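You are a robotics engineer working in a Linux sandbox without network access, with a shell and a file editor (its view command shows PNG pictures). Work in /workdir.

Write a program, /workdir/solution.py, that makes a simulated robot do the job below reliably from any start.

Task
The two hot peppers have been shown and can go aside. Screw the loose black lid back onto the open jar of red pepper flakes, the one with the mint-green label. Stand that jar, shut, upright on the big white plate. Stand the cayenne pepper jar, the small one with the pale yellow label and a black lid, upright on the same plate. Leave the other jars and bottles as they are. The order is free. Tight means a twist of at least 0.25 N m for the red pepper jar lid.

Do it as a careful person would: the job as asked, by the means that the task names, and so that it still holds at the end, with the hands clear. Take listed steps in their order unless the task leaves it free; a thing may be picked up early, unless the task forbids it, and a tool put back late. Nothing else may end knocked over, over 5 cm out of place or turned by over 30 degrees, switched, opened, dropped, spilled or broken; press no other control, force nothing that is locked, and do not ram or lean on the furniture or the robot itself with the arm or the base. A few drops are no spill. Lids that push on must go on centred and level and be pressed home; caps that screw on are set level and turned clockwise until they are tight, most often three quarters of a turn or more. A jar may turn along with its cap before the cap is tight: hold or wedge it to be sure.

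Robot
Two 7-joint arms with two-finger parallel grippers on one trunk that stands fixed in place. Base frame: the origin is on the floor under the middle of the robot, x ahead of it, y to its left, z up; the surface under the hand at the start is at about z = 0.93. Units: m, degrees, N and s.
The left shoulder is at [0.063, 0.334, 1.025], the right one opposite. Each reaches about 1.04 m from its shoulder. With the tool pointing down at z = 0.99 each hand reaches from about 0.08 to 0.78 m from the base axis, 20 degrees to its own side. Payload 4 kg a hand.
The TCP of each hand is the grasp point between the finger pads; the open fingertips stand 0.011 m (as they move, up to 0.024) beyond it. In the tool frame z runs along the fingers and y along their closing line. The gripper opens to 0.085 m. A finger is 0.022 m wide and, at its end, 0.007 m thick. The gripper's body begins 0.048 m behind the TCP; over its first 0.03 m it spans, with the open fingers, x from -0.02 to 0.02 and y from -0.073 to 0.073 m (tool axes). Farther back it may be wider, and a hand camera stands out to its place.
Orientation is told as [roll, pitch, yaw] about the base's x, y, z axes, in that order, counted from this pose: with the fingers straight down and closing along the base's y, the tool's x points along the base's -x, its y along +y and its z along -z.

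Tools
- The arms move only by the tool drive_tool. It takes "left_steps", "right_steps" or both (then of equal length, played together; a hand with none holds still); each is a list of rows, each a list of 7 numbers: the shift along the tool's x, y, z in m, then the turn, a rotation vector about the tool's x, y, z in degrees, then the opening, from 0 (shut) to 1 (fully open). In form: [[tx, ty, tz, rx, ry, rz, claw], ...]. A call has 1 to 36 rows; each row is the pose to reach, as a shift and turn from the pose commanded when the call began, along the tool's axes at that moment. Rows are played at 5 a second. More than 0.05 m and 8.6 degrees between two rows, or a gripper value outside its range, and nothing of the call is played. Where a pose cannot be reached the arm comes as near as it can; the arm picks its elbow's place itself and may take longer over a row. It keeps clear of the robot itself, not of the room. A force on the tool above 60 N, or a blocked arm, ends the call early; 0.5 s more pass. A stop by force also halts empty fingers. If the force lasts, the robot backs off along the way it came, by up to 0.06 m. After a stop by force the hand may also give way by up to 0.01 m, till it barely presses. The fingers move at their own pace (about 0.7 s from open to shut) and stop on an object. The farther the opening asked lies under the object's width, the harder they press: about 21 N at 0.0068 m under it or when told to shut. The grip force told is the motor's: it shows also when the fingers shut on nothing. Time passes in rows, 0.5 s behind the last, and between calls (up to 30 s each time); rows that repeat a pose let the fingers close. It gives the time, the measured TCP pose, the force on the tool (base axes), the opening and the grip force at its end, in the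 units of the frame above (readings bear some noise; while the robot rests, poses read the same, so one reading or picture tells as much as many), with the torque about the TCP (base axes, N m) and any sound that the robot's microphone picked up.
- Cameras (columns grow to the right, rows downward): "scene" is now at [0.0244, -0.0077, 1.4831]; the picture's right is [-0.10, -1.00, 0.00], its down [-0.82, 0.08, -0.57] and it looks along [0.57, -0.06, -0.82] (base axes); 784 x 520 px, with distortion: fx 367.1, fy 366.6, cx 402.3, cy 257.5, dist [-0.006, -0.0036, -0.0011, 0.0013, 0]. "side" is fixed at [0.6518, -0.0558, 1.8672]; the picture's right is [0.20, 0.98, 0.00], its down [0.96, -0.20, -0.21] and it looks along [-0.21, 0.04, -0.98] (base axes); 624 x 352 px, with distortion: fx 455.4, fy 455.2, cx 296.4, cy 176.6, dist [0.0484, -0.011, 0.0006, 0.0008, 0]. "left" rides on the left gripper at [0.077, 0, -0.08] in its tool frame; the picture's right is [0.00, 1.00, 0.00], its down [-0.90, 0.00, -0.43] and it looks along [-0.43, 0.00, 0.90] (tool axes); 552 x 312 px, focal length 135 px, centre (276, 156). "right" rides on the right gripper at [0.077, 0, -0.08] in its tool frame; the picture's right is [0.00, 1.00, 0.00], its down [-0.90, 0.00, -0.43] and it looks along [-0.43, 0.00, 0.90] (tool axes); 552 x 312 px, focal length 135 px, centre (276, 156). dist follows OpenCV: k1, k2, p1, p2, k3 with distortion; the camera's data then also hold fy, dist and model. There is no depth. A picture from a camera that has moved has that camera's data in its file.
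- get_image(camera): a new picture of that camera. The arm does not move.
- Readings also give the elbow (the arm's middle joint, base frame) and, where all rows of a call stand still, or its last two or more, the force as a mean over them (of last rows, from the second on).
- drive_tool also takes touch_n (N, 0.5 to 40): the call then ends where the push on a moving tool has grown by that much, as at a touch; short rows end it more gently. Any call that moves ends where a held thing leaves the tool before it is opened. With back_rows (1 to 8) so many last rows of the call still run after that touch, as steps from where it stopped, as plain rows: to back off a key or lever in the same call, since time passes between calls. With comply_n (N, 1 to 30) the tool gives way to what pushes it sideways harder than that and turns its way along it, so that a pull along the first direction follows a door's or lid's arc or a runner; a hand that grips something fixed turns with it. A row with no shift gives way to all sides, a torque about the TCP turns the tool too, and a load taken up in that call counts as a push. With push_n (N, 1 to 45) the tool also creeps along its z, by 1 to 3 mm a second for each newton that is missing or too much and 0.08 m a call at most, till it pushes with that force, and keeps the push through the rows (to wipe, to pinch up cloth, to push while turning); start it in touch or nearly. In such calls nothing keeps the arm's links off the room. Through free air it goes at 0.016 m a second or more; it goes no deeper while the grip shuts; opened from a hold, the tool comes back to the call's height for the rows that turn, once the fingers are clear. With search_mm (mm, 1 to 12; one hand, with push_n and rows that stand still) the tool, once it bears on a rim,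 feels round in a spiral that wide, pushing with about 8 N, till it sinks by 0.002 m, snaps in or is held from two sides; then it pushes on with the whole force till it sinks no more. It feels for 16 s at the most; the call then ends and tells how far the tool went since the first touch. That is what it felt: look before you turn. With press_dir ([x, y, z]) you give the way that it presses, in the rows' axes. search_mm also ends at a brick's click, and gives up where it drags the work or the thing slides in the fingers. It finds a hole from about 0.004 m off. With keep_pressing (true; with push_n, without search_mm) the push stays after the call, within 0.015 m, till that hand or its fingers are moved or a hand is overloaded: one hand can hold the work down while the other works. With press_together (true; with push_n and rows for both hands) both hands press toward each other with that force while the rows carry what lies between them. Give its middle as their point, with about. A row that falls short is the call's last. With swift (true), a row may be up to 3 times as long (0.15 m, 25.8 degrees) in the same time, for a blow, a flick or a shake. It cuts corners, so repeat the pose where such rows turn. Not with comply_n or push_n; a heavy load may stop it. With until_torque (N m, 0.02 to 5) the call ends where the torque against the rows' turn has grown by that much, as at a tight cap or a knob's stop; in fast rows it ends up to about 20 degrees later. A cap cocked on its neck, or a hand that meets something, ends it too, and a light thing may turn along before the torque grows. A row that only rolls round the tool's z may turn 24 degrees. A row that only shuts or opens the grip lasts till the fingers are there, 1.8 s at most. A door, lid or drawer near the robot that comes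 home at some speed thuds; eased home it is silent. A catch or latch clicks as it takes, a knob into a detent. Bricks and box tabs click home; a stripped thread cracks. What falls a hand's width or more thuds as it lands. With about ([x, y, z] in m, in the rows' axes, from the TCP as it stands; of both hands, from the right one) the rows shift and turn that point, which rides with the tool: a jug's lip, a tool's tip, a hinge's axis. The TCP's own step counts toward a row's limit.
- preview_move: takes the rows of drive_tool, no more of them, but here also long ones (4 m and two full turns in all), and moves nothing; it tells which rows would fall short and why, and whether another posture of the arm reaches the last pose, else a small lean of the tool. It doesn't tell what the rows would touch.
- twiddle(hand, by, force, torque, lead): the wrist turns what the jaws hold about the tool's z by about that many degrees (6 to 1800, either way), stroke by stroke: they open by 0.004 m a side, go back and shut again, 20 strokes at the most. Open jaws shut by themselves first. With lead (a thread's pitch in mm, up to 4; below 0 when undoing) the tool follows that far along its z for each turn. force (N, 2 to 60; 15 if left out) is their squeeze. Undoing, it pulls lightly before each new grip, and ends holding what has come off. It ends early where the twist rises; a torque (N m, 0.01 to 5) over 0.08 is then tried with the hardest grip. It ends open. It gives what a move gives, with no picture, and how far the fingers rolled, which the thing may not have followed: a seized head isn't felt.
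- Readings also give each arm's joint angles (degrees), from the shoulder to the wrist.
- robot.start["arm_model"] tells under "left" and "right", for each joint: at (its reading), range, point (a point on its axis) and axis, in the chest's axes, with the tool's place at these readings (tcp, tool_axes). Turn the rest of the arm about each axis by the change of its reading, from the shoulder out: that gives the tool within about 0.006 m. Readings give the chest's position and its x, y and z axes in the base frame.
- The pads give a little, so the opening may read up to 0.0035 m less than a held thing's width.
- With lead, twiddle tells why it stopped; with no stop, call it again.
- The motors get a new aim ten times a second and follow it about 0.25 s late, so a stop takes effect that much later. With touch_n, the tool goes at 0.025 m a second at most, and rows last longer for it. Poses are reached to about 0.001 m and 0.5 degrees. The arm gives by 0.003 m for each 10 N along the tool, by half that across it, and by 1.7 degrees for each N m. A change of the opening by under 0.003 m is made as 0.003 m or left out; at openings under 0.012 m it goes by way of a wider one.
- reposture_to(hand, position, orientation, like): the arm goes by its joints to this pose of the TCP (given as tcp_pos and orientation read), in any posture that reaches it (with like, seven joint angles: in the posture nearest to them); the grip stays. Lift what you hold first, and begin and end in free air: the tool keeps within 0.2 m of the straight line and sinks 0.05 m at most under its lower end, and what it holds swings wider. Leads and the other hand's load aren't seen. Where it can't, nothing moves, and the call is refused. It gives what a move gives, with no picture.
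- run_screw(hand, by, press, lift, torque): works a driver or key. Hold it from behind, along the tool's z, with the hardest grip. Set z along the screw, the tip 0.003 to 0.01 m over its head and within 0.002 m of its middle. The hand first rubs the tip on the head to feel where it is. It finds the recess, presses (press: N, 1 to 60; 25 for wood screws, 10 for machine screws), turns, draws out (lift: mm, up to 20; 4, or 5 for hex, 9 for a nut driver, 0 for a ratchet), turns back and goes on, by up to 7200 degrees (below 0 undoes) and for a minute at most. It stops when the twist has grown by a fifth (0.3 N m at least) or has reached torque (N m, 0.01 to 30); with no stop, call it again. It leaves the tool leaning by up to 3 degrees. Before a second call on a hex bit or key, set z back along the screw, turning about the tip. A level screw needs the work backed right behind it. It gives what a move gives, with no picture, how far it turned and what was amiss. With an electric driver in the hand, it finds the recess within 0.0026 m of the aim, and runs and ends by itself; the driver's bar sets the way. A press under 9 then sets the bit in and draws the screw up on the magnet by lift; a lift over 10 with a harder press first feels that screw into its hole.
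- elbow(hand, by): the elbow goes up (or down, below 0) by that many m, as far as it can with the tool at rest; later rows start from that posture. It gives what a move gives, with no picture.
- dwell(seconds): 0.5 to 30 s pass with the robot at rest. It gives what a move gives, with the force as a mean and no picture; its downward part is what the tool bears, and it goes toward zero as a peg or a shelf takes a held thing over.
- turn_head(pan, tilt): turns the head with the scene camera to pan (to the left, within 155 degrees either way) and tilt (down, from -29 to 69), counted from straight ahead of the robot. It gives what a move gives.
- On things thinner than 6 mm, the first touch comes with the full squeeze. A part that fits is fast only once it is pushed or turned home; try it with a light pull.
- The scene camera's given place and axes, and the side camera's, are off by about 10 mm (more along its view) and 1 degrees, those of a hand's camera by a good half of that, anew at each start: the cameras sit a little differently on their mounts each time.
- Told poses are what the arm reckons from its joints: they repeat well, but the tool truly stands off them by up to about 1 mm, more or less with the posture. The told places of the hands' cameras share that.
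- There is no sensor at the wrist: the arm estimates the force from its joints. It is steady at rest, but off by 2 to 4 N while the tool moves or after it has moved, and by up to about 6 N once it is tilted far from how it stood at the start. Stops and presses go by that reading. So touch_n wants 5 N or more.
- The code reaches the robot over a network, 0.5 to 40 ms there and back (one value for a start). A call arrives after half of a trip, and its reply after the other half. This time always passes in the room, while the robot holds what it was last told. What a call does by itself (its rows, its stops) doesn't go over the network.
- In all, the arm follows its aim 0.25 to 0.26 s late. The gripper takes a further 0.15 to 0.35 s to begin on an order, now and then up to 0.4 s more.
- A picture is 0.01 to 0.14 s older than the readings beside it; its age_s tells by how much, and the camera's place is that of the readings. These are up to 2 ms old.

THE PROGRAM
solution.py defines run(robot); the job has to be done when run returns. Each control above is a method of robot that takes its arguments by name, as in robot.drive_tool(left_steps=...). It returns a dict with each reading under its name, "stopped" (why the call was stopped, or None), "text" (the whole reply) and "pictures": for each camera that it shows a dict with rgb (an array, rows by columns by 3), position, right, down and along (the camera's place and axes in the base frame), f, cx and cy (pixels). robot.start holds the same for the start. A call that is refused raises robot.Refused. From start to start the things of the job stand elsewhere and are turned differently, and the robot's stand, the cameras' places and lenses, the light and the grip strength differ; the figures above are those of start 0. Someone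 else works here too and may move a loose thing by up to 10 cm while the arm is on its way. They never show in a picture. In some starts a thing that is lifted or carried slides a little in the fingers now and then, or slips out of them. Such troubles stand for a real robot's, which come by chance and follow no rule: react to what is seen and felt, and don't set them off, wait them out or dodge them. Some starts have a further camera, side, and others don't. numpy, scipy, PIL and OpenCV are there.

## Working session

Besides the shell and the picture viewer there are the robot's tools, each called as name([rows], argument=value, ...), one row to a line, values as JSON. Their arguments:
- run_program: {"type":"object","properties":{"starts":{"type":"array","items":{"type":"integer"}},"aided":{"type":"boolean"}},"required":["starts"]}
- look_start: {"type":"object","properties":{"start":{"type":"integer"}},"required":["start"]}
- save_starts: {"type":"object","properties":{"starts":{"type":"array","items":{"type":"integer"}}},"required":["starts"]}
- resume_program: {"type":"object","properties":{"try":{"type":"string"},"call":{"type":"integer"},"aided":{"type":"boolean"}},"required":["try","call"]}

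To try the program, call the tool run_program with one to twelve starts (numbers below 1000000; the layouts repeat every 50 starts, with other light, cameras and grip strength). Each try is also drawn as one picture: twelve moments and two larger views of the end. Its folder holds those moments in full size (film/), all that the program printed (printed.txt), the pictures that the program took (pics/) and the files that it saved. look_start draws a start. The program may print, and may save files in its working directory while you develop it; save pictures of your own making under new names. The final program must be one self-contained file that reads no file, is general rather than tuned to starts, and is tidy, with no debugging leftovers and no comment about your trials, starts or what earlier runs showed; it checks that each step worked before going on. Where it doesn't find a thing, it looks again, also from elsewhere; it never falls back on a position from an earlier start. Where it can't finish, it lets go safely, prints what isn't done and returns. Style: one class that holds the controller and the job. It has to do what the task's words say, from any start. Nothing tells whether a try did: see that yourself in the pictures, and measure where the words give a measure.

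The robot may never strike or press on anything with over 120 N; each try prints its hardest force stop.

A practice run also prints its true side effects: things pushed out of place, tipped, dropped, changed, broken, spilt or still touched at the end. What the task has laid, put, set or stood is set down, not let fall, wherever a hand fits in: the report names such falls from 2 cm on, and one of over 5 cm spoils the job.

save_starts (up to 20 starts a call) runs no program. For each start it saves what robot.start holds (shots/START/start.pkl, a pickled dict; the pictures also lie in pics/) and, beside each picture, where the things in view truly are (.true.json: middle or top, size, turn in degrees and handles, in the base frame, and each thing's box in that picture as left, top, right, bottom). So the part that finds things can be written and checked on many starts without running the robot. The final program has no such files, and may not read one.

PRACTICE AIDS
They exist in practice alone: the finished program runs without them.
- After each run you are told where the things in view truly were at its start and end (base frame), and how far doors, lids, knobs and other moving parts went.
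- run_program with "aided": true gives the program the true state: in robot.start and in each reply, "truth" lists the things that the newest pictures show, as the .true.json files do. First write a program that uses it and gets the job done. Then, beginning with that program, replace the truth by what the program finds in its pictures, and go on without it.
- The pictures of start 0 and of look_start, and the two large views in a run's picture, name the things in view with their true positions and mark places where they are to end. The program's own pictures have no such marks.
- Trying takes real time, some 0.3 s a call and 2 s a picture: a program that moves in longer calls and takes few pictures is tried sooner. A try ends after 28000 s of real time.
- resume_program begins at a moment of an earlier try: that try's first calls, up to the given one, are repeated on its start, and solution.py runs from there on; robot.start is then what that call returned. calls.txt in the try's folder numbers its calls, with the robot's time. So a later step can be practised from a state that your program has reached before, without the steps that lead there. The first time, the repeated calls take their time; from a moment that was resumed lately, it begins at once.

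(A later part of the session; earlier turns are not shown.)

```bash
cd /workdir; sed -n 450,1003p src/e_job.py
```

```text
        dbg('  rehearse', hand, path[0], strains.max().round(2))  #dbg
        if strains[0, 3:].max() > 1 or not self.within_reach(hand, whole):
            return None
        return {**self.reading, hand + "_tcp_pos": path[-1, :3], hand + "_orientation": orientation(path[-1]),
                hand + "_joint angles": np.degrees(joints[len(rows)])}

    def holding_grips(self, foot):
        """Grips that hold a jar at `foot` while the other hand turns its lid: rough cost, hand and pose."""
        heights = self.heights(self.pepper)
        holds = np.array([np.r_[foot + (JAR_GRIPS[75] + higher) * UP, heading, 75, 0]
                          for higher in (0, 0.005) for heading in HEADINGS])
        turns = np.array([np.r_[foot + (LID_SEATED + LID_GRIP + higher) * UP, heading, 0, 0]
                          for higher in (-0.004, HOVER + 0.01) for heading in HEADINGS])
        choices = []
        for hand, turner in OTHER.items():
            turning, postures = self.weigh(turner, turns, heights)
            turning = ndimage.maximum_filter1d(turning.reshape(2, -1).max(0), 7, mode="constant", cval=np.inf)
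            if np.isfinite(turning.min()):
                holding, joints = self.weigh(hand, holds, heights)
                own = link_points(forward(self.arms[hand], joints)[2])
                other = link_points(forward(self.arms[turner], np.tile(postures[:len(HEADINGS)], (2, 1)))[2])
                room = np.linalg.norm(own[:, :, None] - other[:, None], axis=-1).min((1, 2))
                costs = holding + np.tile(turning, 2) + 10 * (holds[:, 2] - holds[0, 2])
                costs += np.where(room > 0.15, 5 * np.maximum(0, 0.24 - room), np.inf)
                choices += [(costs[k], hand, holds[k]) for k in distinct(holds, costs)]
        return sorted(choices, key=lambda choice: choice[0])

    def best_capping(self, foot):
        """The best rehearsed way to cap the jar at `foot`. It costs more if the lid must be shifted first."""
        best = SimpleNamespace(cost=np.inf)
        with supposing(self.pepper, foot=foot, axis=UP):
            for cost, holder, grip in self.holding_grips(foot)[:8]:
                reading = cost < best.cost - 0.25 and self.rehearse(holder, self.pepper, grip[None])
                if not reading:
                    continue
                with supposing(self, reading=reading):
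                    fetching = np.inf if self.lid_on else self.best_fetch(OTHER[holder], grip[3])[0]
                    lid_ready = self.lid_on or fetching < np.inf
                    if fetching == np.inf and self.rehearse(OTHER[holder], None, turning_path(foot, grip[3])):
                        fetching = 0 if self.lid_on else 1
                dbg('  capping at', foot, holder, grip[3], round(cost, 2), round(fetching, 2))  #dbg
                if cost + fetching < best.cost:
                    best = SimpleNamespace(cost=cost + fetching, holder=holder, grip=grip, reading=reading,
                                           lid_ready=lid_ready)
        return best

    def lid_grips(self, hand, foot, heading):
        """Grips from above on a lid at `foot`, best turned that way: cost, pose and joints."""
        grips = np.array([lid_pose(foot, way, 0) for way in HEADINGS])
        costs, postures = self.weigh(hand, grips, self.heights(self.lid, hand))
        costs += 0.002 * np.abs(HEADINGS - heading)
        return [(costs[k], grips[k], postures[k]) for k in distinct(grips, costs)]

    def best_fetch(self, hand, heading):
        """The cost and pose of the best grip that brings the lid onto the held jar and turns it there."""
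        turning = turning_path(self.pepper.foot, heading)
        for cost, grip, joints in self.lid_grips(hand, self.lid.foot, heading)[:4]:
            hold = hold_of(self.lid, grip[:3], tool_axes(grip))
            routes = self.routes(hand, turning[0], self.heights(self.lid, hand), hold, (grip, joints))
            if routes and self.rehearse(hand, self.lid, np.vstack([routes[0][1], turning])):
                return cost, grip
        return np.inf, None

    def best_flip(self, foot):
        """The cost, hand and heading for turning over a lid that lies at `foot`."""
        tilts = np.linspace(*FLIP_TILTS, 5)
        poses = np.array([lid_pose(foot, heading, tilt) for heading in HEADINGS for tilt in tilts])
        costs = np.array([self.weigh(hand, poses, self.heights(self.lid, hand))[0].reshape(-1, len(tilts)).max(1)
                          for hand in HANDS])
        hand, way = np.unravel_index(costs.argmin(), costs.shape)
        return costs.min(), HANDS[hand], HEADINGS[way]

    def good_spots(self, thing, room, rate, check):
        """A few other spots for a thing, with their costs: `rate` gives a rough cost, and `check` a sure one.
        They are looked for in rounds, further and further off."""
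        spots, prices = self.free_spots(thing, room)
        distances = apart(spots, thing.foot)
        reach = np.min([apart(spots, arm.pivots[1]) for arm in self.arms.values()], 0)
        untried = (reach < 0.72) & (distances > 0.03 * upright(thing))
        for _ in range(4):
            likely, good = {}, {}
            for k in np.argsort(prices + 2 * distances):
                if untried[k] and len(likely) < 10 and (apart(spots[list(likely)], spots[k]) > 0.04).all():
                    untried[k], rough = False, prices[k] + 2 * distances[k] + rate(spots[k])
                    if np.isfinite(rough):
                        likely[k] = rough
            for k in sorted(likely, key=likely.get):
                if sum(cost < likely[k] + 0.3 for cost in good.values()) < 3:
                    good[k] = prices[k] + check(spots[k])
            chosen = [k for k in good if np.isfinite(good[k])]
            if chosen:
                break
        return spots[chosen], np.array([good[k] for k in chosen])

    # ------------------------------------------------------------ handling things

    def playable(self, hand, paths):
        """The first of the paths that is within reach."""
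        for path in paths[:12]:
            if self.within_reach(hand, path):
                return path
        raise RuntimeError(f"the {hand} hand finds no way")

    def travel(self, hand, goal):
        """Take the empty hand to a pose, over all that stands between."""
        heights = self.heights(hand=hand)
        routes = self.routes(hand, goal, heights) or self.routes(hand, goal, self.heights())
        self.move(hand, self.playable(hand, [path for _, path in routes])[1:], FAST)

    def close_in(self, hand, goal, thing):
        """Bring the open hand the last way to a thing."""
        path = between(self.pose(hand), goal, 20)
        needed = lowest(path, hand_points(OPENING), widen(self.heights(thing), SNUG))
        path[0, :, 2] = np.maximum(path[0, :, 2], np.maximum.accumulate(needed[0, ::-1])[::-1])
        self.move(hand, np.vstack([path[0], goal]))
        self.settle(hand, goal)

    def approach(self, hand, thing, grip):
        """Go to just before a grip, looking twice on the way; give the grip as corrected by that."""
        planned, axis = thing.foot, thing.axis
        self.set_opening(hand, OPENING)
        first = self.view_pose(hand, grip)
        if first is None:
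            raise RuntimeError(f"the {hand} hand finds no place to see the {thing.name} from")
        self.travel(hand, first)
        views = self.look(hand, "scene")
        self.confirm(thing, views, closely=True)
        if self.anything_moved(views) or apart(thing.foot, planned) > 0.012:
            raise RuntimeError("something has been moved")
        near = shifted(grip, thing.foot - planned - 0.045 * tool_axes(grip)[:, 2])
        near[2] = max(near[2], lowest(near, hand_points(OPENING), widen(self.heights(thing), SNUG)))
        self.close_in(hand, near, thing)
        if not self.confirm(thing, self.look(hand), closely=True):
            raise RuntimeError(f"the {thing.name} is not where it was")
        if apart(thing.foot, planned) > 0.015 or thing.axis @ axis < 0.97:
            raise RuntimeError(f"the {thing.name} has been moved")
        return shifted(grip, thing.foot - planned)

    def gripping(self, hand):
        return self.opening[hand] == 0 and 0.039 < self.width(hand) < 0.054

    def take(self, hand, thing, grip):
        """Grip a thing where it stands, and note how it sits between the fingers."""
        dbg('take', self.reading['time'], hand, thing.name, grip)  #dbg
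        self.last_grip = hand, grip
        self.close_in(hand, self.approach(hand, thing, grip), thing)
        self.set_opening(hand, 0)
        if not self.gripping(hand):
            raise RuntimeError(f"the grip on the {thing.name} missed")
        (tcp, axes), views = self.frame(hand), self.look(hand)
        foot, fit = refine(views, looks_in(views, thing), tcp + axes @ hold_of(thing, tcp, axes).foot, thing.axis, 0.004)
        dbg('  gripped', self.pose(hand), self.width(hand), self.reading[hand + '_grasp_force'], 'seen', thing.foot, 'in hand', foot, round(fit, 2), np.degrees(self.joints(hand)))  #dbg
        if fit > thing.fit:
            thing.foot = (thing.foot + foot) / 2
        hold = hold_of(thing, tcp, axes)
        hold.trail.append(self.pose(hand))
        thing.foot = tcp + axes @ hold.foot
        self.held[hand] = thing, hold
        hold.bias = self.seen_slide(hand, views[0], 0.0015 * np.arange(-3, 4), 0.001 * np.arange(-3, 4))[0]

    def seen_slide(self, hand, view, along, across):
        """Of the held thing's slides along its axis and across it, that which fits a view best,
        in the tool frame, and how much better it fits than none."""
        (thing, hold), (tcp, axes) = self.held[hand], self.frame(hand)
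        amounts = np.r_[np.zeros((1, 2)), combine(along, across)]
        slides = amounts @ np.array([hold.axis, np.cross((0, 1, 0), hold.axis)])
        feet, axis = tcp + (hold.foot + hold.bias + slides) @ axes.T, axes @ hold.axis
        with supposing(thing, foot=feet[0], axis=axis):
            looks = looks_in([view], thing)
        shown = [outline_fit(view, look, feet, np.tile(axis, (len(feet), 1)), 0.002) for look in looks]
        fits = sum(np.maximum(fit, 0) * np.minimum(1, says / 0.3) for fit, says in shown)
        best = (fits - np.abs(amounts) @ (3, 6)).argmax()
        dbg('  hold', self.pose(hand), self.width(hand), round(fits[0], 2), round(fits[best], 2), amounts[best])  #dbg
        return slides[best], fits[best] - fits[0]

    def has_slid(self, hand, view):
        """Tell whether the held thing sits otherwise than it did, and note how it sits now."""
        thing, hold = self.held[hand]
        if not self.gripping(hand):
            raise RuntimeError(f"the {thing.name} slipped out of the fingers")
        slide, gain = self.seen_slide(hand, view, 0.002 * np.arange(-14, 6), 0.002 * np.arange(-8, 9))
        if gain < (0.36 if thing is self.lid else 0.25) or np.linalg.norm(slide) < 0.005:
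            return False
        hold.foot = hold.foot + slide
        dbg('slid', slide, round(gain, 2))  #dbg
        return True

    def carry(self, hand, paths):
        """Carry the held thing to just above a path's end, watching it and the room on the way.
        Give that end, or None if something has changed and the way must be planned anew."""
        thing, hold = self.held[hand]
        path = self.playable(hand, paths)
        dbg('carry', self.reading['time'], path[[0, len(path) // 2, -1]].ravel(), 'rise', round(path[:, 2].max() - path[0, 2], 3))  #dbg
        rows = rows_along(path[:-1], CAREFUL if thing is self.pepper and not self.lid_on else SLOW)
        for part in np.array_split(rows, len(rows) // 9 + 1):
            arrived = self.drive({hand: part})
            hold.trail += list(part[:apart(part, self.pose(hand)).argmin() + 1])
            views = self.look(hand, "scene")
            if self.has_slid(hand, views[0]) | self.anything_moved(views) or not arrived:
                return None
        return path[-1]

    def deliver(self, hand, find_spots):
        """Stand the held thing on one of the spots that `find_spots` gives, and let go of it."""
        thing, hold = self.held[hand]
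        for _ in range(5):
            goal = self.carry(hand, self.best_delivery(hand, hold, *find_spots(), self.heights(thing, hand))[1])
            if goal is not None:
                break
        else:
            raise RuntimeError(f"the {thing.name} does not stay in the fingers")
        self.set_down(hand, goal)

    def set_down(self, hand, goal):
        """Lower the held thing till it stands, and let go of it."""
        thing, hold = self.held[hand]
        touched = self.lower(hand, goal, 0.03)
        dbg('  down', self.reading['time'], touched, self.pose(hand), goal)  #dbg
        if not touched or self.pose(hand)[2] > goal[2] + 0.03:
            raise RuntimeError(f"the {thing.name} did not touch down")
        thing.foot, thing.axis = goal[:3] + tool_axes(goal) @ hold.foot, UP
        self.release(hand)

    def put_back(self, hand):
        """Take the held thing back the way that it came, and set it down where it was."""
        thing, hold = self.held[hand]
        goal = setting_down(hold, [np.r_[thing.foot[:2], self.ground(thing.foot)]], [hold.trail[0][3]])[0]
        if not upright(thing):
            goal = hold.trail[0]
        back = shifted(np.array(hold.trail[:0:-1] + [goal]), max(LIFT, goal[2] - hold.trail[0][2]) * UP)
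        self.move(hand, back, CAREFUL)
        self.lower(hand, goal, 0.015)

    def release(self, hand):
        """Open the fingers, draw them back from the thing between them as far as there is room, and lift them."""
        self.set_opening(hand, OPENING)
        thing, _ = self.held.pop(hand, (None, None))
        body, pose, heights = hand_points(OPENING), self.pose(hand), self.heights(thing, hand)
        backs = between(pose, shifted(pose, -0.045 * tool_axes(pose)[:, 2]), 10)[0]
        rises = np.clip(lowest(backs, body, widen(self.heights(), 0.015)) - backs[:, 2], 0.01, 0.09)
        tops = np.array([shifted(back, rise * UP) for back, rise in zip(backs, rises)])
        paths = np.concatenate([between(pose, backs, 4), between(backs, tops, 4)], 1)
        costs = self.strains(hand, self.joints(hand), paths, heights)[1][:, 1:].max(1) - 0.05 * np.arange(10)
        costs[1:][np.cumsum(lowest(backs, body, widen(heights, 0)) > backs[:, 2])[1:] > 0] = np.inf
        self.slide(hand, paths[costs.argmin()])

    def go_rest(self, hand):
        """Take an open hand to its rest; if it finds no way, it rises and goes there by its joints."""
        rest = self.rest(hand)
        if apart(self.pose(hand), rest) > 0.01:
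            try:
                self.travel(hand, rest)
            except RuntimeError:
                self.slide(hand, np.r_[self.pose(hand)[:2], rest[2] + 0.02, self.pose(hand)[3], 45, 0])
                if self.pose(hand)[2] < rest[2] - 0.02:
                    raise
< truncated lines 257-259 >
...hdraw(self, hand, thing):
        """Check from above the thing that a hand has let go of, and take the hand to its rest."""
        pose = self.view_pose(hand, np.r_[thing.foot + thing.height / 2 * UP, self.pose(hand)[3:]])
        if pose is not None:
            with contextlib.suppress(RuntimeError):
                self.travel(hand, pose)
        seen = self.confirm(thing, self.look(hand, "scene"))
        self.go_rest(hand)
        if not seen:
            raise RuntimeError(f"the {thing.name} is not where it was put")

    def bring(self, thing, find_spots, limit=np.inf):
        """Move a thing to one of the spots; False if there is no way within the limit of cost."""
        spots, prices = find_spots()
        _, hand, grip = self.best_grip(thing, spots, prices, limit) if len(spots) else (None,) * 3
        if hand is None:
            return False
        self.take(hand, thing, grip)
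        self.deliver(hand, find_spots)
        self.withdraw(hand, thing)
        return True

    def shift(self, thing, room, rate, check=None, limit=np.inf):
        """Move a thing on the counter to where it is found better off."""
        spots = self.good_spots(thing, room, rate, check or rate)
        dbg('shift', self.reading['time'], thing.name, np.c_[spots[0][:, :2], spots[1]].round(2).tolist() if len(spots[0]) else None)  #dbg
        return self.bring(thing, lambda: spots, limit)

    # ------------------------------------------------------------ the lid

    def note_lid(self, on):
        """Note whether the lid is on the jar, which changes the jar's looks."""
        self.lid_on = on
        self.pepper.looks, self.pepper.top = ([MINT_LABEL, LID_ON_JAR], LID_ON_JAR) if on else ([MINT_LABEL], FLAKES)

    def best_probe(self, foot):
        """The cost, pose and hand for reaching from above to a lid that lies at `foot`."""
        choices = [(cost, grip, hand) for hand in HANDS for cost, grip, _ in self.lid_grips(hand, foot, 0)]
        return min(choices, key=lambda choice: choice[0], default=(np.inf, None, None))

    def feel_lid(self, hand, grip):
        """Find out with the shut fingertips whether the lid lies with its top or its hollow upward."""
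        grip = self.approach(hand, self.lid, grip)
        top = np.r_[grip[:2], self.lid.foot[2] + LID_HEIGHT + tip_reach(0), grip[3:]]
        self.move(hand, shifted(top, 0.015 * UP))
        self.set_opening(hand, 0)
        self.lid_up = self.lower(hand, top, 0.008)
        dbg('  felt', self.lid_up, self.pose(hand), top)  #dbg
        self.move(hand, shifted(top, 0.02 * UP))
        self.set_opening(hand, OPENING)
        self.go_rest(hand)

    def flip_lid(self, hand, heading):
        """Turn the lid over in two quarter turns, standing it on its edge between them."""
        def about(middle, height, tilt, grip):
            """The pose at this tilt with the lid's middle at that height, the lid held as by `grip`."""
            pose = np.r_[middle[:2], middle[2] + height, heading, tilt, 0]
            offset = (middle + LID_HEIGHT / 2 * UP - grip[:3]) @ tool_axes(grip)
            return shifted(pose, -tool_axes(pose) @ offset)

        self.take(hand, self.lid, lid_pose(self.lid.foot, heading, FLIP_TILTS[0]))
        self.lid_up = None
        foot, tilts = self.lid.foot, np.linspace(*FLIP_TILTS, 10)
        first, second = (lid_pose(foot, heading, tilt) for tilt in FLIP_TILTS)
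        for grip, height in ((first, LID_RADIUS), (second, LID_HEIGHT / 2)):
            if grip is second:
                self.move(hand, [about(foot, LID_RADIUS, tilt, grip) for tilt in tilts[::-1]])
                self.set_opening(hand, 0)
            self.move(hand, [about(foot, LID_RADIUS + LIFT, tilt, grip) for tilt in tilts])
            if not self.gripping(hand):
                raise RuntimeError("the lid slipped while it was turned over")
            self.lower(hand, about(foot, height, tilts[-1], grip), 0.004)
            self.set_opening(hand, 2 * LID_RADIUS + 0.007)
        self.release(hand)
        self.withdraw(hand, self.lid)

    def right_lid(self):
        """Do the next thing toward a lid that is known to lie top up; False if there is no way."""
        if self.lid_up is None:
            cost, grip, hand = self.best_probe(self.lid.foot)
            if not np.isfinite(cost):
                return self.shift(self.lid, 0.06, lambda spot: self.best_probe(spot)[0])
            self.feel_lid(hand, grip)
        else:
            cost, hand, heading = self.best_flip(self.lid.foot)
            if not np.isfinite(cost):
                return self.shift(self.lid, 0.07, lambda spot: self.best_flip(spot)[0])
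            self.flip_lid(hand, heading)
        return True

    def seat_lid(self, hand):
        """Lower the held lid onto the jar's neck, feeling for it if it meets the rim."""
        hold = self.held[hand][1]
        seat = setting_down(hold, [self.pepper.foot + LID_SEATED * UP], [self.pose(hand)[3]])[0]
        for _ in range(3):
            self.move(hand, shifted(seat, HOVER * UP))
            self.settle(hand, shifted(seat, HOVER * UP))
            dbg('  hover', self.pose(hand), 'jar', self.pepper.foot, hold.foot); self.look(hand, OTHER[hand])  #dbg
            if not self.lower(hand, shifted(seat, 0.008 * UP), 0.02) or not self.gripping(hand):
                break
            dbg('  touch', self.pose(hand), self.reading[hand + '_contact_force'])  #dbg
            if self.pose(hand)[2] > seat[2] + 0.003:
                self.drive({hand: np.array([self.pose(hand)] * 2)}, push_n=8, search_mm=6)
                dbg('  search', self.pose(hand))  #dbg
            if self.pose(hand)[2] < seat[2] + 0.003 and self.gripping(hand):
                return
            self.move(hand, np.r_[self.pose(hand)[:2], seat[2] + HOVER, seat[3:]])
        raise RuntimeError("the lid did not go onto the neck")

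    def stroke(self, hand, end, snug):
        """Turn the gripped lid clockwise as far as a heading, by small steps once it is snug.
        Tell whether it came to bear the full twist before that."""
        idle = self.twist(hand)
        for _ in range(60):
            pose, twist = self.pose(hand), self.twist(hand) - idle
            dbg('   creep', pose, round(twist, 2), self.reading[hand + '_wrist_torque'][2], self.reading[hand + '_contact_force'][2])  #dbg
            if pose[3] < end + 1 or twist > TWIST_ASKED:
                break
            if snug or twist > TWIST_FELT:
                self.move(hand, pose - (0, 0, 0, 1.5 if twist > TWIST_ENOUGH else 2.5, 0, 0))
            else:
                self.slide(hand, np.r_[pose[:3], max(end, pose[3] - 10), 0, 0], push_n=5)
        return twist > TWIST_ASKED

    def screw(self, hand, heading):
        """Turn the seated lid, stroke by stroke, till it is tight. What the twist drops by as the fingers open
        tells how much of it the lid has truly borne."""
        tcp, axes = self.frame(hand)
        middle = tcp + axes @ self.held[hand][1].foot
        borne = 0
        for count in range(1, 11):
            full = self.stroke(hand, heading - STROKE, borne > TWIST_FELT) or borne > TWIST_ENOUGH
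            if full and not self.lid_on:
                self.move(hand, np.r_[self.pose(hand)[:3], heading + 10, 0, 0])
                raise RuntimeError("the lid sits askew on the neck")
            self.note_lid(True)
            loaded = self.twist(hand)
            self.set_opening(hand, OPENING)
            borne = loaded - self.twist(hand)
            dbg('  stroke', self.reading['time'], self.pose(hand), round(borne, 2))  #dbg
            if full and borne > TWIST_ENOUGH:
                return
            height = self.pepper.foot[2] + LID_SEATED + LID_GRIP - 0.001 * min(3, count)
            again = np.r_[middle[:2], height, heading + STROKE, 0, 0]
            self.move(hand, again, FAST)
            self.settle(hand, again)
            self.set_opening(hand, 0)
            if not self.gripping(hand):
                break
        self.note_lid(False)
        raise RuntimeError("the lid does not get tight")

    def cap(self, holder, grip):
        """Hold the jar with one hand while the other fetches the lid and screws it on."""
        hand, heading = OTHER[holder], grip[3]
        self.take(holder, self.pepper, grip)
        hover, over = turning_path(self.pepper.foot, heading)[:2]
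        if self.lid_on:
            self.set_opening(hand, OPENING)
            self.travel(hand, shifted(hover, 0.02 * UP))
            self.move(hand, over)
            self.set_opening(hand, 0)
            self.lid.foot = self.pepper.foot + LID_SEATED * UP
            self.held[hand] = self.lid, hold_of(self.lid, *self.frame(hand))
        else:
            grip = self.best_fetch(hand, heading)[1]
            if grip is None:
                raise RuntimeError(f"the {hand} hand finds no way to the lid")
            self.take(hand, self.lid, grip)
            routes = self.routes(hand, hover, self.heights(self.lid, hand), self.held[hand][1])
            if self.carry(hand, [path for _, path in routes]) is None:
                raise RuntimeError("the lid has shifted in the fingers")
            self.seat_lid(hand)
        self.screw(hand, heading)
        self.tight = True
        self.release(hand)
        self.go_rest(hand)
        self.release(holder)
        self.withdraw(holder, self.pepper)
        return True

    def shut_jar(self, limit):
        """Do the next thing toward shutting the jar; False if there is no way within the limit of cost."""
        def rate_jar(spot):
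            return min((cost for cost, _, _ in self.holding_grips(spot)), default=np.inf)

        def rate_lid(spot):
            with supposing(self, reading=plan.reading):
                grips = self.lid_grips(OTHER[plan.holder], spot, plan.grip[3])
            return grips[0][0] + apart(spot, self.pepper.foot) if grips else np.inf

        def check_lid(spot):
            with supposing(self, reading=plan.reading), supposing(self.lid, foot=spot):
                return self.best_fetch(OTHER[plan.holder], plan.grip[3])[0]

        if self.pepper.foot is None or self.lid.foot is None and not self.lid_on:
            return False
        if not self.lid_on and not self.lid_up:
            return self.right_lid()
        standing = upright(self.pepper) and self.pepper.foot[2] < COUNTER + PLATE_FLOOR + 0.002
        plan = self.best_capping(self.pepper.foot) if standing else SimpleNamespace(cost=np.inf)
        dbg('capping', self.reading['time'], round(plan.cost, 2), vars(plan).get('holder'), vars(plan).get('grip'))  #dbg
        if plan.cost > 0.9 and self.shift(self.pepper, 0.05, rate_jar, lambda spot: self.best_capping(spot).cost,
                                          min(limit, plan.cost - 0.1)):
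            return True
        if plan.cost == np.inf:
            return False
        return self.cap(plan.holder, plan.grip) if plan.lid_ready else self.shift(self.lid, 0.05, rate_lid, check_lid)

    # ------------------------------------------------------------ the job

    def left_to_do(self):
        return ([] if self.tight else ["screwing the lid onto the red pepper jar"]) + [
            f"standing the {jar.name} on the plate" for jar in (self.pepper, self.cayenne) if not self.served(jar)]

    def serve(self, jar):
        """Stand a jar on the plate, or else where it can be gripped better for that.
        False if it is there already, or if there is no way."""
        def check(spot):
            with supposing(jar, foot=spot, axis=UP):
                return self.best_grip(jar, *self.plate_spots(jar), np.inf)[0]

        if jar.foot is None or self.plate.foot is None or self.served(jar):
            return False
        dbg('serve', self.reading['time'], jar.name)  #dbg
        return self.bring(jar, lambda: self.plate_spots(jar)) or self.shift(jar, 0.05, lambda spot: 1, check)

    def advance(self):
        """Do the next step; False if none can be done. The cayenne jar goes early if it may be in the way."""
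        self.anything_moved(self.look("scene", *HANDS))
        if self.tight:
            return self.serve(self.pepper) or self.serve(self.cayenne)
        return self.shut_jar(2.0) or self.serve(self.cayenne) or self.shut_jar(np.inf)

    def let_go(self):
        """Set down what the hands still bear, open them and take them to their rests."""
        for hand in sorted(HANDS, key=lambda hand: self.pose(hand)[4]):
            if hand in self.held:
                thing, hold = self.held[hand]
                if not self.gripping(hand):
                    thing.foot = self.frame(hand)[0] * (1, 1, 0)
                    thing.foot[2] = self.ground(thing.foot)
                    self.lid_up = None if thing is self.lid else self.lid_up
                elif len(hold.trail) > 1 and not (thing is self.lid and self.lid_on):
                    self.put_back(hand)
            if apart(self.pose(hand), self.rest(hand)) > 0.01:
                self.release(hand)
                self.go_rest(hand)

    def take_stock(self, thoroughly):
        """Make sure where the things are, by a new survey if a look from the rests does not tell."""
        if self.clutter is not None and not thoroughly:
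            views = self.look("scene", *HANDS)
            if all([thing.foot is not None and self.confirm(thing, views) for thing in self.loose_things()]):
                return
        self.survey(self.sweep({hand: self.pose(hand) for hand in HANDS}))

    def begin(self):
        views = [self.view(hand, self.robot.start["pictures"][hand]) for hand in HANDS]
        self.reading = self.robot.turn_head(pan=0, tilt=44)
        self.survey(views + self.sweep({hand: self.unfold(hand) for hand in HANDS}))

    def attempt(self, step, *arguments):
        """Give what a step gives, or None if it fails."""
        try:
            return step(*arguments) is not False
        except (RuntimeError, self.robot.Refused) as trouble:
            dbg('TROUBLE', self.reading['time'], trouble)  #dbg
            print("Trouble:", trouble)
            self.mishaps += [self.last_grip] if self.last_grip else []
            self.last_grip = None
            return None

    def run(self):
        outcome, stuck = self.attempt(self.begin), 0
        for _ in range(30):
            if outcome is None and not self.attempt(self.let_go):
                continue
            if not outcome or not self.left_to_do():
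                if not self.attempt(self.take_stock, outcome is False):
                    outcome = None
                    continue
                if not self.left_to_do():
                    break
            outcome = self.attempt(self.advance)
            stuck = stuck + 1 if outcome is False else 0
            if stuck > 2:
                break
        if outcome is None:
            self.attempt(self.let_go)
        for task in self.left_to_do():
            print("Not done:", task)


def run(robot):
    PepperJob(robot).run()
```

```bash
cd /workdir; cat src/a_base.py src/c_find.py
```

```text
"""Cap the red pepper jar, then stand it and the cayenne jar on the plate.

The hand cameras survey the counter for a height map and for the things of the job. Then one loop
looks at how matters stand and does the next step that is missing, so a thing that has slipped or
has been moved is simply found and taken up again.

A pose is (x, y, z, heading, tilt, roll): the fingers lean from straight down toward the heading by
the tilt, and at roll 0 they close level, with the camera on top. Units are m, degrees and N.
"""
import contextlib
import itertools
from types import SimpleNamespace

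import cv2
import numpy as np
from scipy import ndimage, optimize
from scipy.spatial import KDTree
from scipy.spatial.transform import Rotation

HANDS = ("left", "right")
SIDE = {"left": 1, "right": -1}
OTHER = {"left": "right", "right": "left"}
UP = np.array([0.0, 0.0, 1.0])
FINGERS_DOWN = np.diag([-1.0, 1.0, -1.0])
FULL_OPENING = 0.085
TRUNK = np.linspace((0, 0, 0.9), (0, 0, 1.55), 14)

# Heights of things count from what they stand on.
COUNTER = 0.93
TALLEST = 0.29
JAR_RADIUS, JAR_HEIGHT, SHUT_HEIGHT, LABEL = 0.024, 0.103, 0.107, (0.014, 0.079)
LID_RADIUS, LID_HEIGHT = 0.0245, 0.016
PLATE_RADIUS, PLATE_HEIGHT, PLATE_FLOOR, PLATE_WELL = 0.134, 0.025, 0.0065, 0.07

# The mapped part of the room, with its cell sizes for texture and for heights.
CORNER = np.array([0.15, -0.75])
EXTENT = np.array([1.0, 1.5])
FINE, CELL = 0.0025, 0.005


# ---------------------------------------------------------------- geometry

def unit(vectors):
    return vectors / (np.linalg.norm(vectors, axis=-1, keepdims=True) + 1e-12)


def level(heading):
    """Level unit vectors toward these headings."""
    angle = np.radians(heading)
    return np.stack([np.cos(angle), np.sin(angle), np.zeros_like(angle)], -1)


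def bearing(vector):
    """The heading toward which a vector points."""
    return np.degrees(np.arctan2(vector[1], vector[0]))


def tool_axes(poses):
    """The tool's axes, as columns, at these poses."""
    poses = np.asarray(poses, float)
    ahead = level(poses[..., 3])
    tilt, roll = np.radians(poses[..., 4:5]), np.radians(poses[..., 5:6])
    x, z = np.cos(tilt) * ahead + np.sin(tilt) * UP, np.sin(tilt) * ahead - np.cos(tilt) * UP
    y = np.cross(z, x)
    return np.stack([np.cos(roll) * x + np.sin(roll) * y, np.cos(roll) * y - np.sin(roll) * x, z], -1)


def orientation(pose):
    """A pose's orientation as the robot tells it."""
    return Rotation.from_matrix(tool_axes(pose) @ FINGERS_DOWN).as_euler("xyz", degrees=True).tolist()


def grid(step):
    """Points on the counter's plane all over the mapped area, indexed by x and y."""
    x, y = (CORNER[i] + step * (np.arange(round(EXTENT[i] / step)) + 0.5) for i in (0, 1))
    x, y = np.meshgrid(x, y, indexing="ij")
    return np.stack([x, y, np.full_like(x, COUNTER)], -1).astype(np.float32)


def lookup(field, points):
    """Values of a map of cells under these points."""
    i = np.clip(((points[..., 0] - CORNER[0]) / CELL).astype(np.int32), 0, field.shape[0] - 1)
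    j = np.clip(((points[..., 1] - CORNER[1]) / CELL).astype(np.int32), 0, field.shape[1] - 1)
    return field[i, j]


def disc(radius):
    """Round structuring element, its radius given in cells."""
    n = int(radius + 0.01)
    return (np.hypot(*np.mgrid[-n:n + 1, -n:n + 1]) <= radius + 0.01).astype(np.uint8)


def combine(*ranges):
    """All combinations of the given values, one to a row."""
    return np.array(list(itertools.product(*ranges)), float)


def tip_reach(width):
    """How far the fingertips stand beyond the TCP at an opening."""
    return np.sqrt(0.057 ** 2 - (width / 2 - 0.005) ** 2) - 0.032


def hand_parts(width):
    """The hand as blocks of eight corners in the tool frame: fingers, palm, then the rest."""
    def block(x, y, z, end_y=None):
        return np.array([[[(a, b, c) for a in x] for b in span] for c, span in zip(z, (y, end_y or y))])

    gap, tip = width / 2, tip_reach(width)
    rim = 0.058 + 0.36 * gap
    finger = [block((-0.011, 0.011), (gap, gap + 0.008), (tip, tip - 0.038)),
              block((-0.015, 0.015), (gap, gap + 0.016), (tip - 0.033, tip - 0.05), (gap, gap + 0.032)),
              block((-0.02, 0.02), (gap, gap + 0.032), (tip - 0.047, -0.085), (0.008, rim))]
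    return finger + [part * (1, -1, 1) for part in finger] + [
        block((-0.02, 0.02), (-0.03, 0.03), (-0.052, -0.085)),
        block((-0.02, 0.02), (-rim, rim), (-0.085, -0.11), (-0.04, 0.04)),
        block((-0.036, 0.036), (-0.036, 0.036), (-0.09, -0.27)),
        block((-0.053, -0.03), (-0.016, 0.016), (-0.085, -0.135)),
        block((0.035, 0.097), (-0.014, 0.014), (-0.075, -0.125)),
        block((0.035, 0.075), (-0.046, 0.046), (-0.138, -0.18))]


def hand_points(width, spacing=0.016):
    """Points all over the hand's surface, in the tool frame."""
    points = []
    for part in hand_parts(width):
        for axis in range(3):
            low, high = np.split(part, 2, axis)
            count = int(np.linalg.norm(high - low, axis=-1).max() / spacing) + 2
            part = np.concatenate([low + (high - low) * k for k in np.linspace(0, 1, count)], axis)
        outer = np.ones(part.shape[:3], bool)
        outer[1:-1, 1:-1, 1:-1] = False
        points.append(part[outer])
    return np.concatenate(points)


# ---------------------------------------------------------------- the arms

def make_arm(model, chest):
    """An arm's joints in the base frame, from the robot's own description."""
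    axes = unit(np.array(model["axis"], float))
    return SimpleNamespace(
        zero=np.radians(model["at"]), limits=np.radians(model["range"]), axes=axes,
        skews=np.array([np.cross(np.eye(3), axis) for axis in axes]),
        pivots=np.array(model["point"]) + chest, tcp=np.array(model["tcp"]) + chest,
        tool=Rotation.from_matrix(np.array(model["tool_axes"]).T).as_matrix())


def forward(arm, joints):
    """TCP, tool axes, joint places and joint axes for each row of joint angles."""
    frame, shift = np.eye(3)[None], np.zeros((len(joints), 3))
    pivots, axes = np.zeros((2, len(joints), 7, 3))
    for k, (pivot, skew) in enumerate(zip(arm.pivots, arm.skews)):
        pivots[:, k], axes[:, k] = frame @ pivot + shift, frame @ arm.axes[k]
        angle = (joints[:, k] - arm.zero[k])[:, None, None]
        frame = frame @ (np.eye(3) + np.sin(angle) * skew + (1 - np.cos(angle)) * (skew @ skew))
        shift = pivots[:, k] - frame @ pivot
    return frame @ arm.tcp + shift, frame @ arm.tool, pivots, axes


def follow(arm, joints, paths, rounds=2):
    """How the arm would follow each path: joints, joint places and shortfall at every pose."""
    joints = np.array(np.broadcast_to(joints, (len(paths), 7)))
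    wanted = tool_axes(paths)
    trace = []
    for k in range(paths.shape[1]):
        for _ in range(rounds + 1):
            reached = joints
            tcp, tool, pivots, axes = forward(arm, joints)
            twist = np.cross(tool, wanted[:, k], axis=1).sum(-1) / 2
            error = np.c_[paths[:, k, :3] - tcp, 0.3 * twist]
            rates = np.concatenate([np.cross(axes, tcp[:, None] - pivots), 0.3 * axes], -1)
            damped = rates.transpose(0, 2, 1) @ rates + 1e-4 * np.eye(6)
            step = (rates @ np.linalg.solve(damped, error[..., None]))[..., 0]
            step /= np.maximum(1, np.abs(step).max(1, keepdims=True) / 0.3)
            joints = np.clip(joints + step, *arm.limits.T)
        trace.append((reached, pivots, np.linalg.norm(error, axis=1)))
    return [np.stack(column, 1) for column in zip(*trace)]


def link_points(pivots):
    """Points along the middle of upper arm, forearm and wrist."""
    shares = np.linspace(0, 1, 7)[:, None]
    return np.concatenate([pivots[..., [a], :] * (1 - shares) + pivots[..., [b], :] * shares
                           for a, b in ((1, 3), (3, 5), (5, 6))], -2)


# ---------------------------------------------------------------- finding things

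# What shows of a thing: colour, radius, lower and upper end, and whether its end face has that colour.
MINT_LABEL = ("mint", JAR_RADIUS, *LABEL, False)
YELLOW_LABEL = ("yellow", JAR_RADIUS, *LABEL, False)
FLAKES = ("red", 0.015, 0.084, 0.085, True)
LID_ON_JAR = ("black", LID_RADIUS, SHUT_HEIGHT - LID_HEIGHT, SHUT_HEIGHT, True)
LOOSE_LID = ("black", LID_RADIUS, 0.0, LID_HEIGHT, True)
PLATE_RIM = ("white", PLATE_RADIUS, PLATE_HEIGHT - 0.001, PLATE_HEIGHT, True)


def make_thing(name, looks, top, radius, height, fit):
    """A round thing; `foot` is the middle of its underside and `axis` leads from there to its top.
    It counts as seen from that fit on."""
    return SimpleNamespace(name=name, looks=looks, top=top, radius=radius, height=height, fit=fit,
                           foot=None, axis=UP)


def looks_in(views, thing):
    """What these views can show of a thing: from right above it, only its top."""
    above = all(np.linalg.norm(np.cross(view.place - thing.foot, thing.axis)) < 0.042 for view in views)
    return [thing.top] if above else thing.looks


def mark_colours(view, white):
    """Rate each pixel for the colours looked for; `white` is the counter's colour in this view."""
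    def ramp(values, none, full):
        return np.clip((values - none) / (full - none), 0, 1)

    colours = cv2.GaussianBlur(view.rgb, (0, 0), 0.6) / np.float32(white)
    warm, yellow = tints(colours)
    light = colours.mean(2)
    bright = ramp(light, 0.95, 1.2) * ramp(np.hypot(warm + 0.04, yellow + 0.01), 0.16, 0.1)
    view.colours = {
        "mint": ramp(warm, -0.03, -0.14) * ramp(warm, -0.36, -0.28) * ramp(np.abs(yellow), 0.15, 0.09)
        * ramp(light, 0.3, 0.55),
        "yellow": ramp(yellow, 0.04, 0.14) * ramp(yellow, 0.33, 0.25) * ramp(np.abs(warm - 0.01), 0.18, 0.1)
        * ramp(light, 0.4, 0.65),
        "red": ramp(cv2.GaussianBlur(warm, (0, 0), 1), 0.04, 0.14) * ramp(light, 0.75, 0.5),
        "black": ramp(light + 2.3 * (warm + yellow), 0.85, 0.42) * ramp(np.hypot(warm + 0.03, yellow + 0.02), 0.16, 0.08),
        "white": cv2.GaussianBlur(cv2.morphologyEx(bright, cv2.MORPH_OPEN, disc(5)), (0, 0), 1.5)}


def outline_fit(view, look, feet, axes, blur):
    """For each place, how much better the look's colour holds inside its outline than outside,
    and how much this view has to say about it."""
    colour, radius, low, high, faced = look
    toward = view.place - feet - axes * (low + high) / 2
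    along = (toward * axes).sum(1, keepdims=True)
    front = unit(toward - along * axes)
    edge = np.arccos(np.minimum(1, radius / ((toward * front).sum(1, keepdims=True) + 1e-9)))
    far, near = np.where(along > 0, low, high), np.where(along > 0, high, low)
    arc, side = np.linspace(0, 1, 10, endpoint=False), np.linspace(0, 1, 5, endpoint=False)
    back = 2 * np.pi - 2 * edge if faced else -2 * edge
    angles = np.c_[edge * (2 * arc - 1), edge + 0 * side, edge + back * arc, -edge + 0 * side][..., None]
    heights = np.c_[far + 0 * arc, far + (near - far) * side, near + 0 * arc, near + (far - near) * side]
    corners = project(view, feet[:, None] + heights[..., None] * axes[:, None] + radius * (
        np.cos(angles) * front[:, None] + np.sin(angles) * np.cross(axes, front)[:, None]))
    sides = np.roll(corners, -1, 1) - corners
    lengths, middles = np.linalg.norm(sides, axis=-1), corners + sides / 2
    area = (middles[..., 0] * sides[..., 1]).sum(1)
    outward = unit(sides)[..., ::-1] * (1, -1) * np.sign(area)[:, None, None]
    around = lengths.sum(1) + 1e-6
    thickness = np.abs(area) / around
    offset = np.maximum(1.3, blur * view.focal[0] / np.linalg.norm(toward, axis=1))
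    core, inside, outside = (middles + outward * shift[:, None, None] for shift in (-thickness, -offset, offset))
    shown = lengths * (read(view.clear, inside) > 0.99) * (read(view.clear, outside) > 0.99)
    rating = view.colours[colour]
    contrast = 0.7 * read(rating, inside) + 0.3 * read(rating, core) - read(rating, outside)
    fit = (contrast * shown).sum(1) / np.maximum(shown.sum(1), 0.6 * around)
    return fit, np.clip(thickness / 2 - 0.6, 0, 2) * shown.sum(1) / around


def rim_fit(view, look, feet, _, blur):
    """The same for a wide, level rim, of which a quarter is enough to go by."""
    colour, radius, _, high, _ = look
    ring = level(np.arange(0, 360, 6))
    inside, outside = (project(view, feet[:, None] + high * UP + (radius + side * max(0.007, 1.5 * blur)) * ring)
                       for side in (-1, 1))
    shown = np.clip(np.linalg.norm(inside - outside, axis=-1) / 3, 0, 1)
    shown *= (read(view.clear, inside) > 0.99) * (read(view.clear, outside) > 0.99)
    contrast = read(view.colours[colour], inside) - read(view.colours[colour], outside)
    return (contrast * shown).mean(1) / np.maximum(shown.mean(1), 0.25), 2 * shown.mean(1)


def fit_thing(views, looks, feet, axes, blur):
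    """How well the thing fits at each place: its looks' fit, for which the better views count more."""
    axes = np.broadcast_to(axes, feet.shape)
    total = 0
    for look, share in zip(looks, (1.0, 0.6)):
        fit_in = rim_fit if look is PLATE_RIM else outline_fit
        fits, says = np.array([fit_in(view, look, feet, axes, blur) for view in views]).swapaxes(0, 1)
        says = says * (np.clip(fits, 0, 1) ** 2 + 0.02)
        total = total + share * (fits * says).sum(0) / (says.sum(0) + 0.005 * len(views))
    return total / (1.0, 1.6)[len(looks) - 1]


def refine(views, looks, foot, axis, reach=0.006):
    """The best place near a given one at the same height, and its fit."""
    while True:
        steps = np.linspace(-reach, reach, 7)
        feet = foot + combine(steps, steps, [0])
        fits = fit_thing(views, looks, feet, axis, max(0.002, reach / 3))
        foot = feet[fits.argmax()]
        reach /= 3
        if reach < 0.0005:
            return foot, fits.max()


def likely_cells(views, look, allowed, count):
    """Those of the allowed cells over which the views show a patch of the look's colour."""
    colour, radius, low, high, _ = look
    points = grid(CELL) + UP * min(0.04, (low + high) / 2)
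    amount, seen = 0, len(views) / 8
    for view in views:
        pixels = project(view, points)
        clear = read(view.clear, pixels)
        amount, seen = amount + read(view.colours[colour], pixels) * clear, seen + clear
    near, wide = (ndimage.gaussian_filter(amount / seen, k * radius / CELL) for k in (0.4, 1.4))
    return grid(CELL)[allowed][np.argsort((wide - near)[allowed])[:count]].astype(float)


def upright(thing):
    return thing.axis[2] > 0.7


def apart(one, other):
    """Level distance between places."""
    return np.linalg.norm(one[..., :2] - other[..., :2], axis=-1)


def thing_points(thing):
    """Points on a thing's surface."""
    first = unit(np.cross(thing.axis, (0.6, 0.8, 0.01)))
    ring = level(np.arange(0, 360, 30))[:, :2] @ np.array([first, np.cross(thing.axis, first)])
    heights = np.linspace(0, thing.height, int(thing.height / 0.02) + 2)
    return thing.foot + (heights[:, None, None] * thing.axis + thing.radius * ring).reshape(-1, 3)


def distance_map(thing):
    """How far each cell lies from the thing's outline on the counter; below zero under it."""
    offsets = (grid(CELL) - thing.foot)[..., :2]
    if upright(thing):
        return np.linalg.norm(offsets, axis=-1) - thing.radius
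    along = offsets @ unit(thing.axis[:2])
    across = np.abs(offsets @ unit(np.cross(thing.axis, UP)[:2]))
    return np.maximum(across - thing.radius, np.abs(along - thing.height / 2) - thing.height / 2)
```

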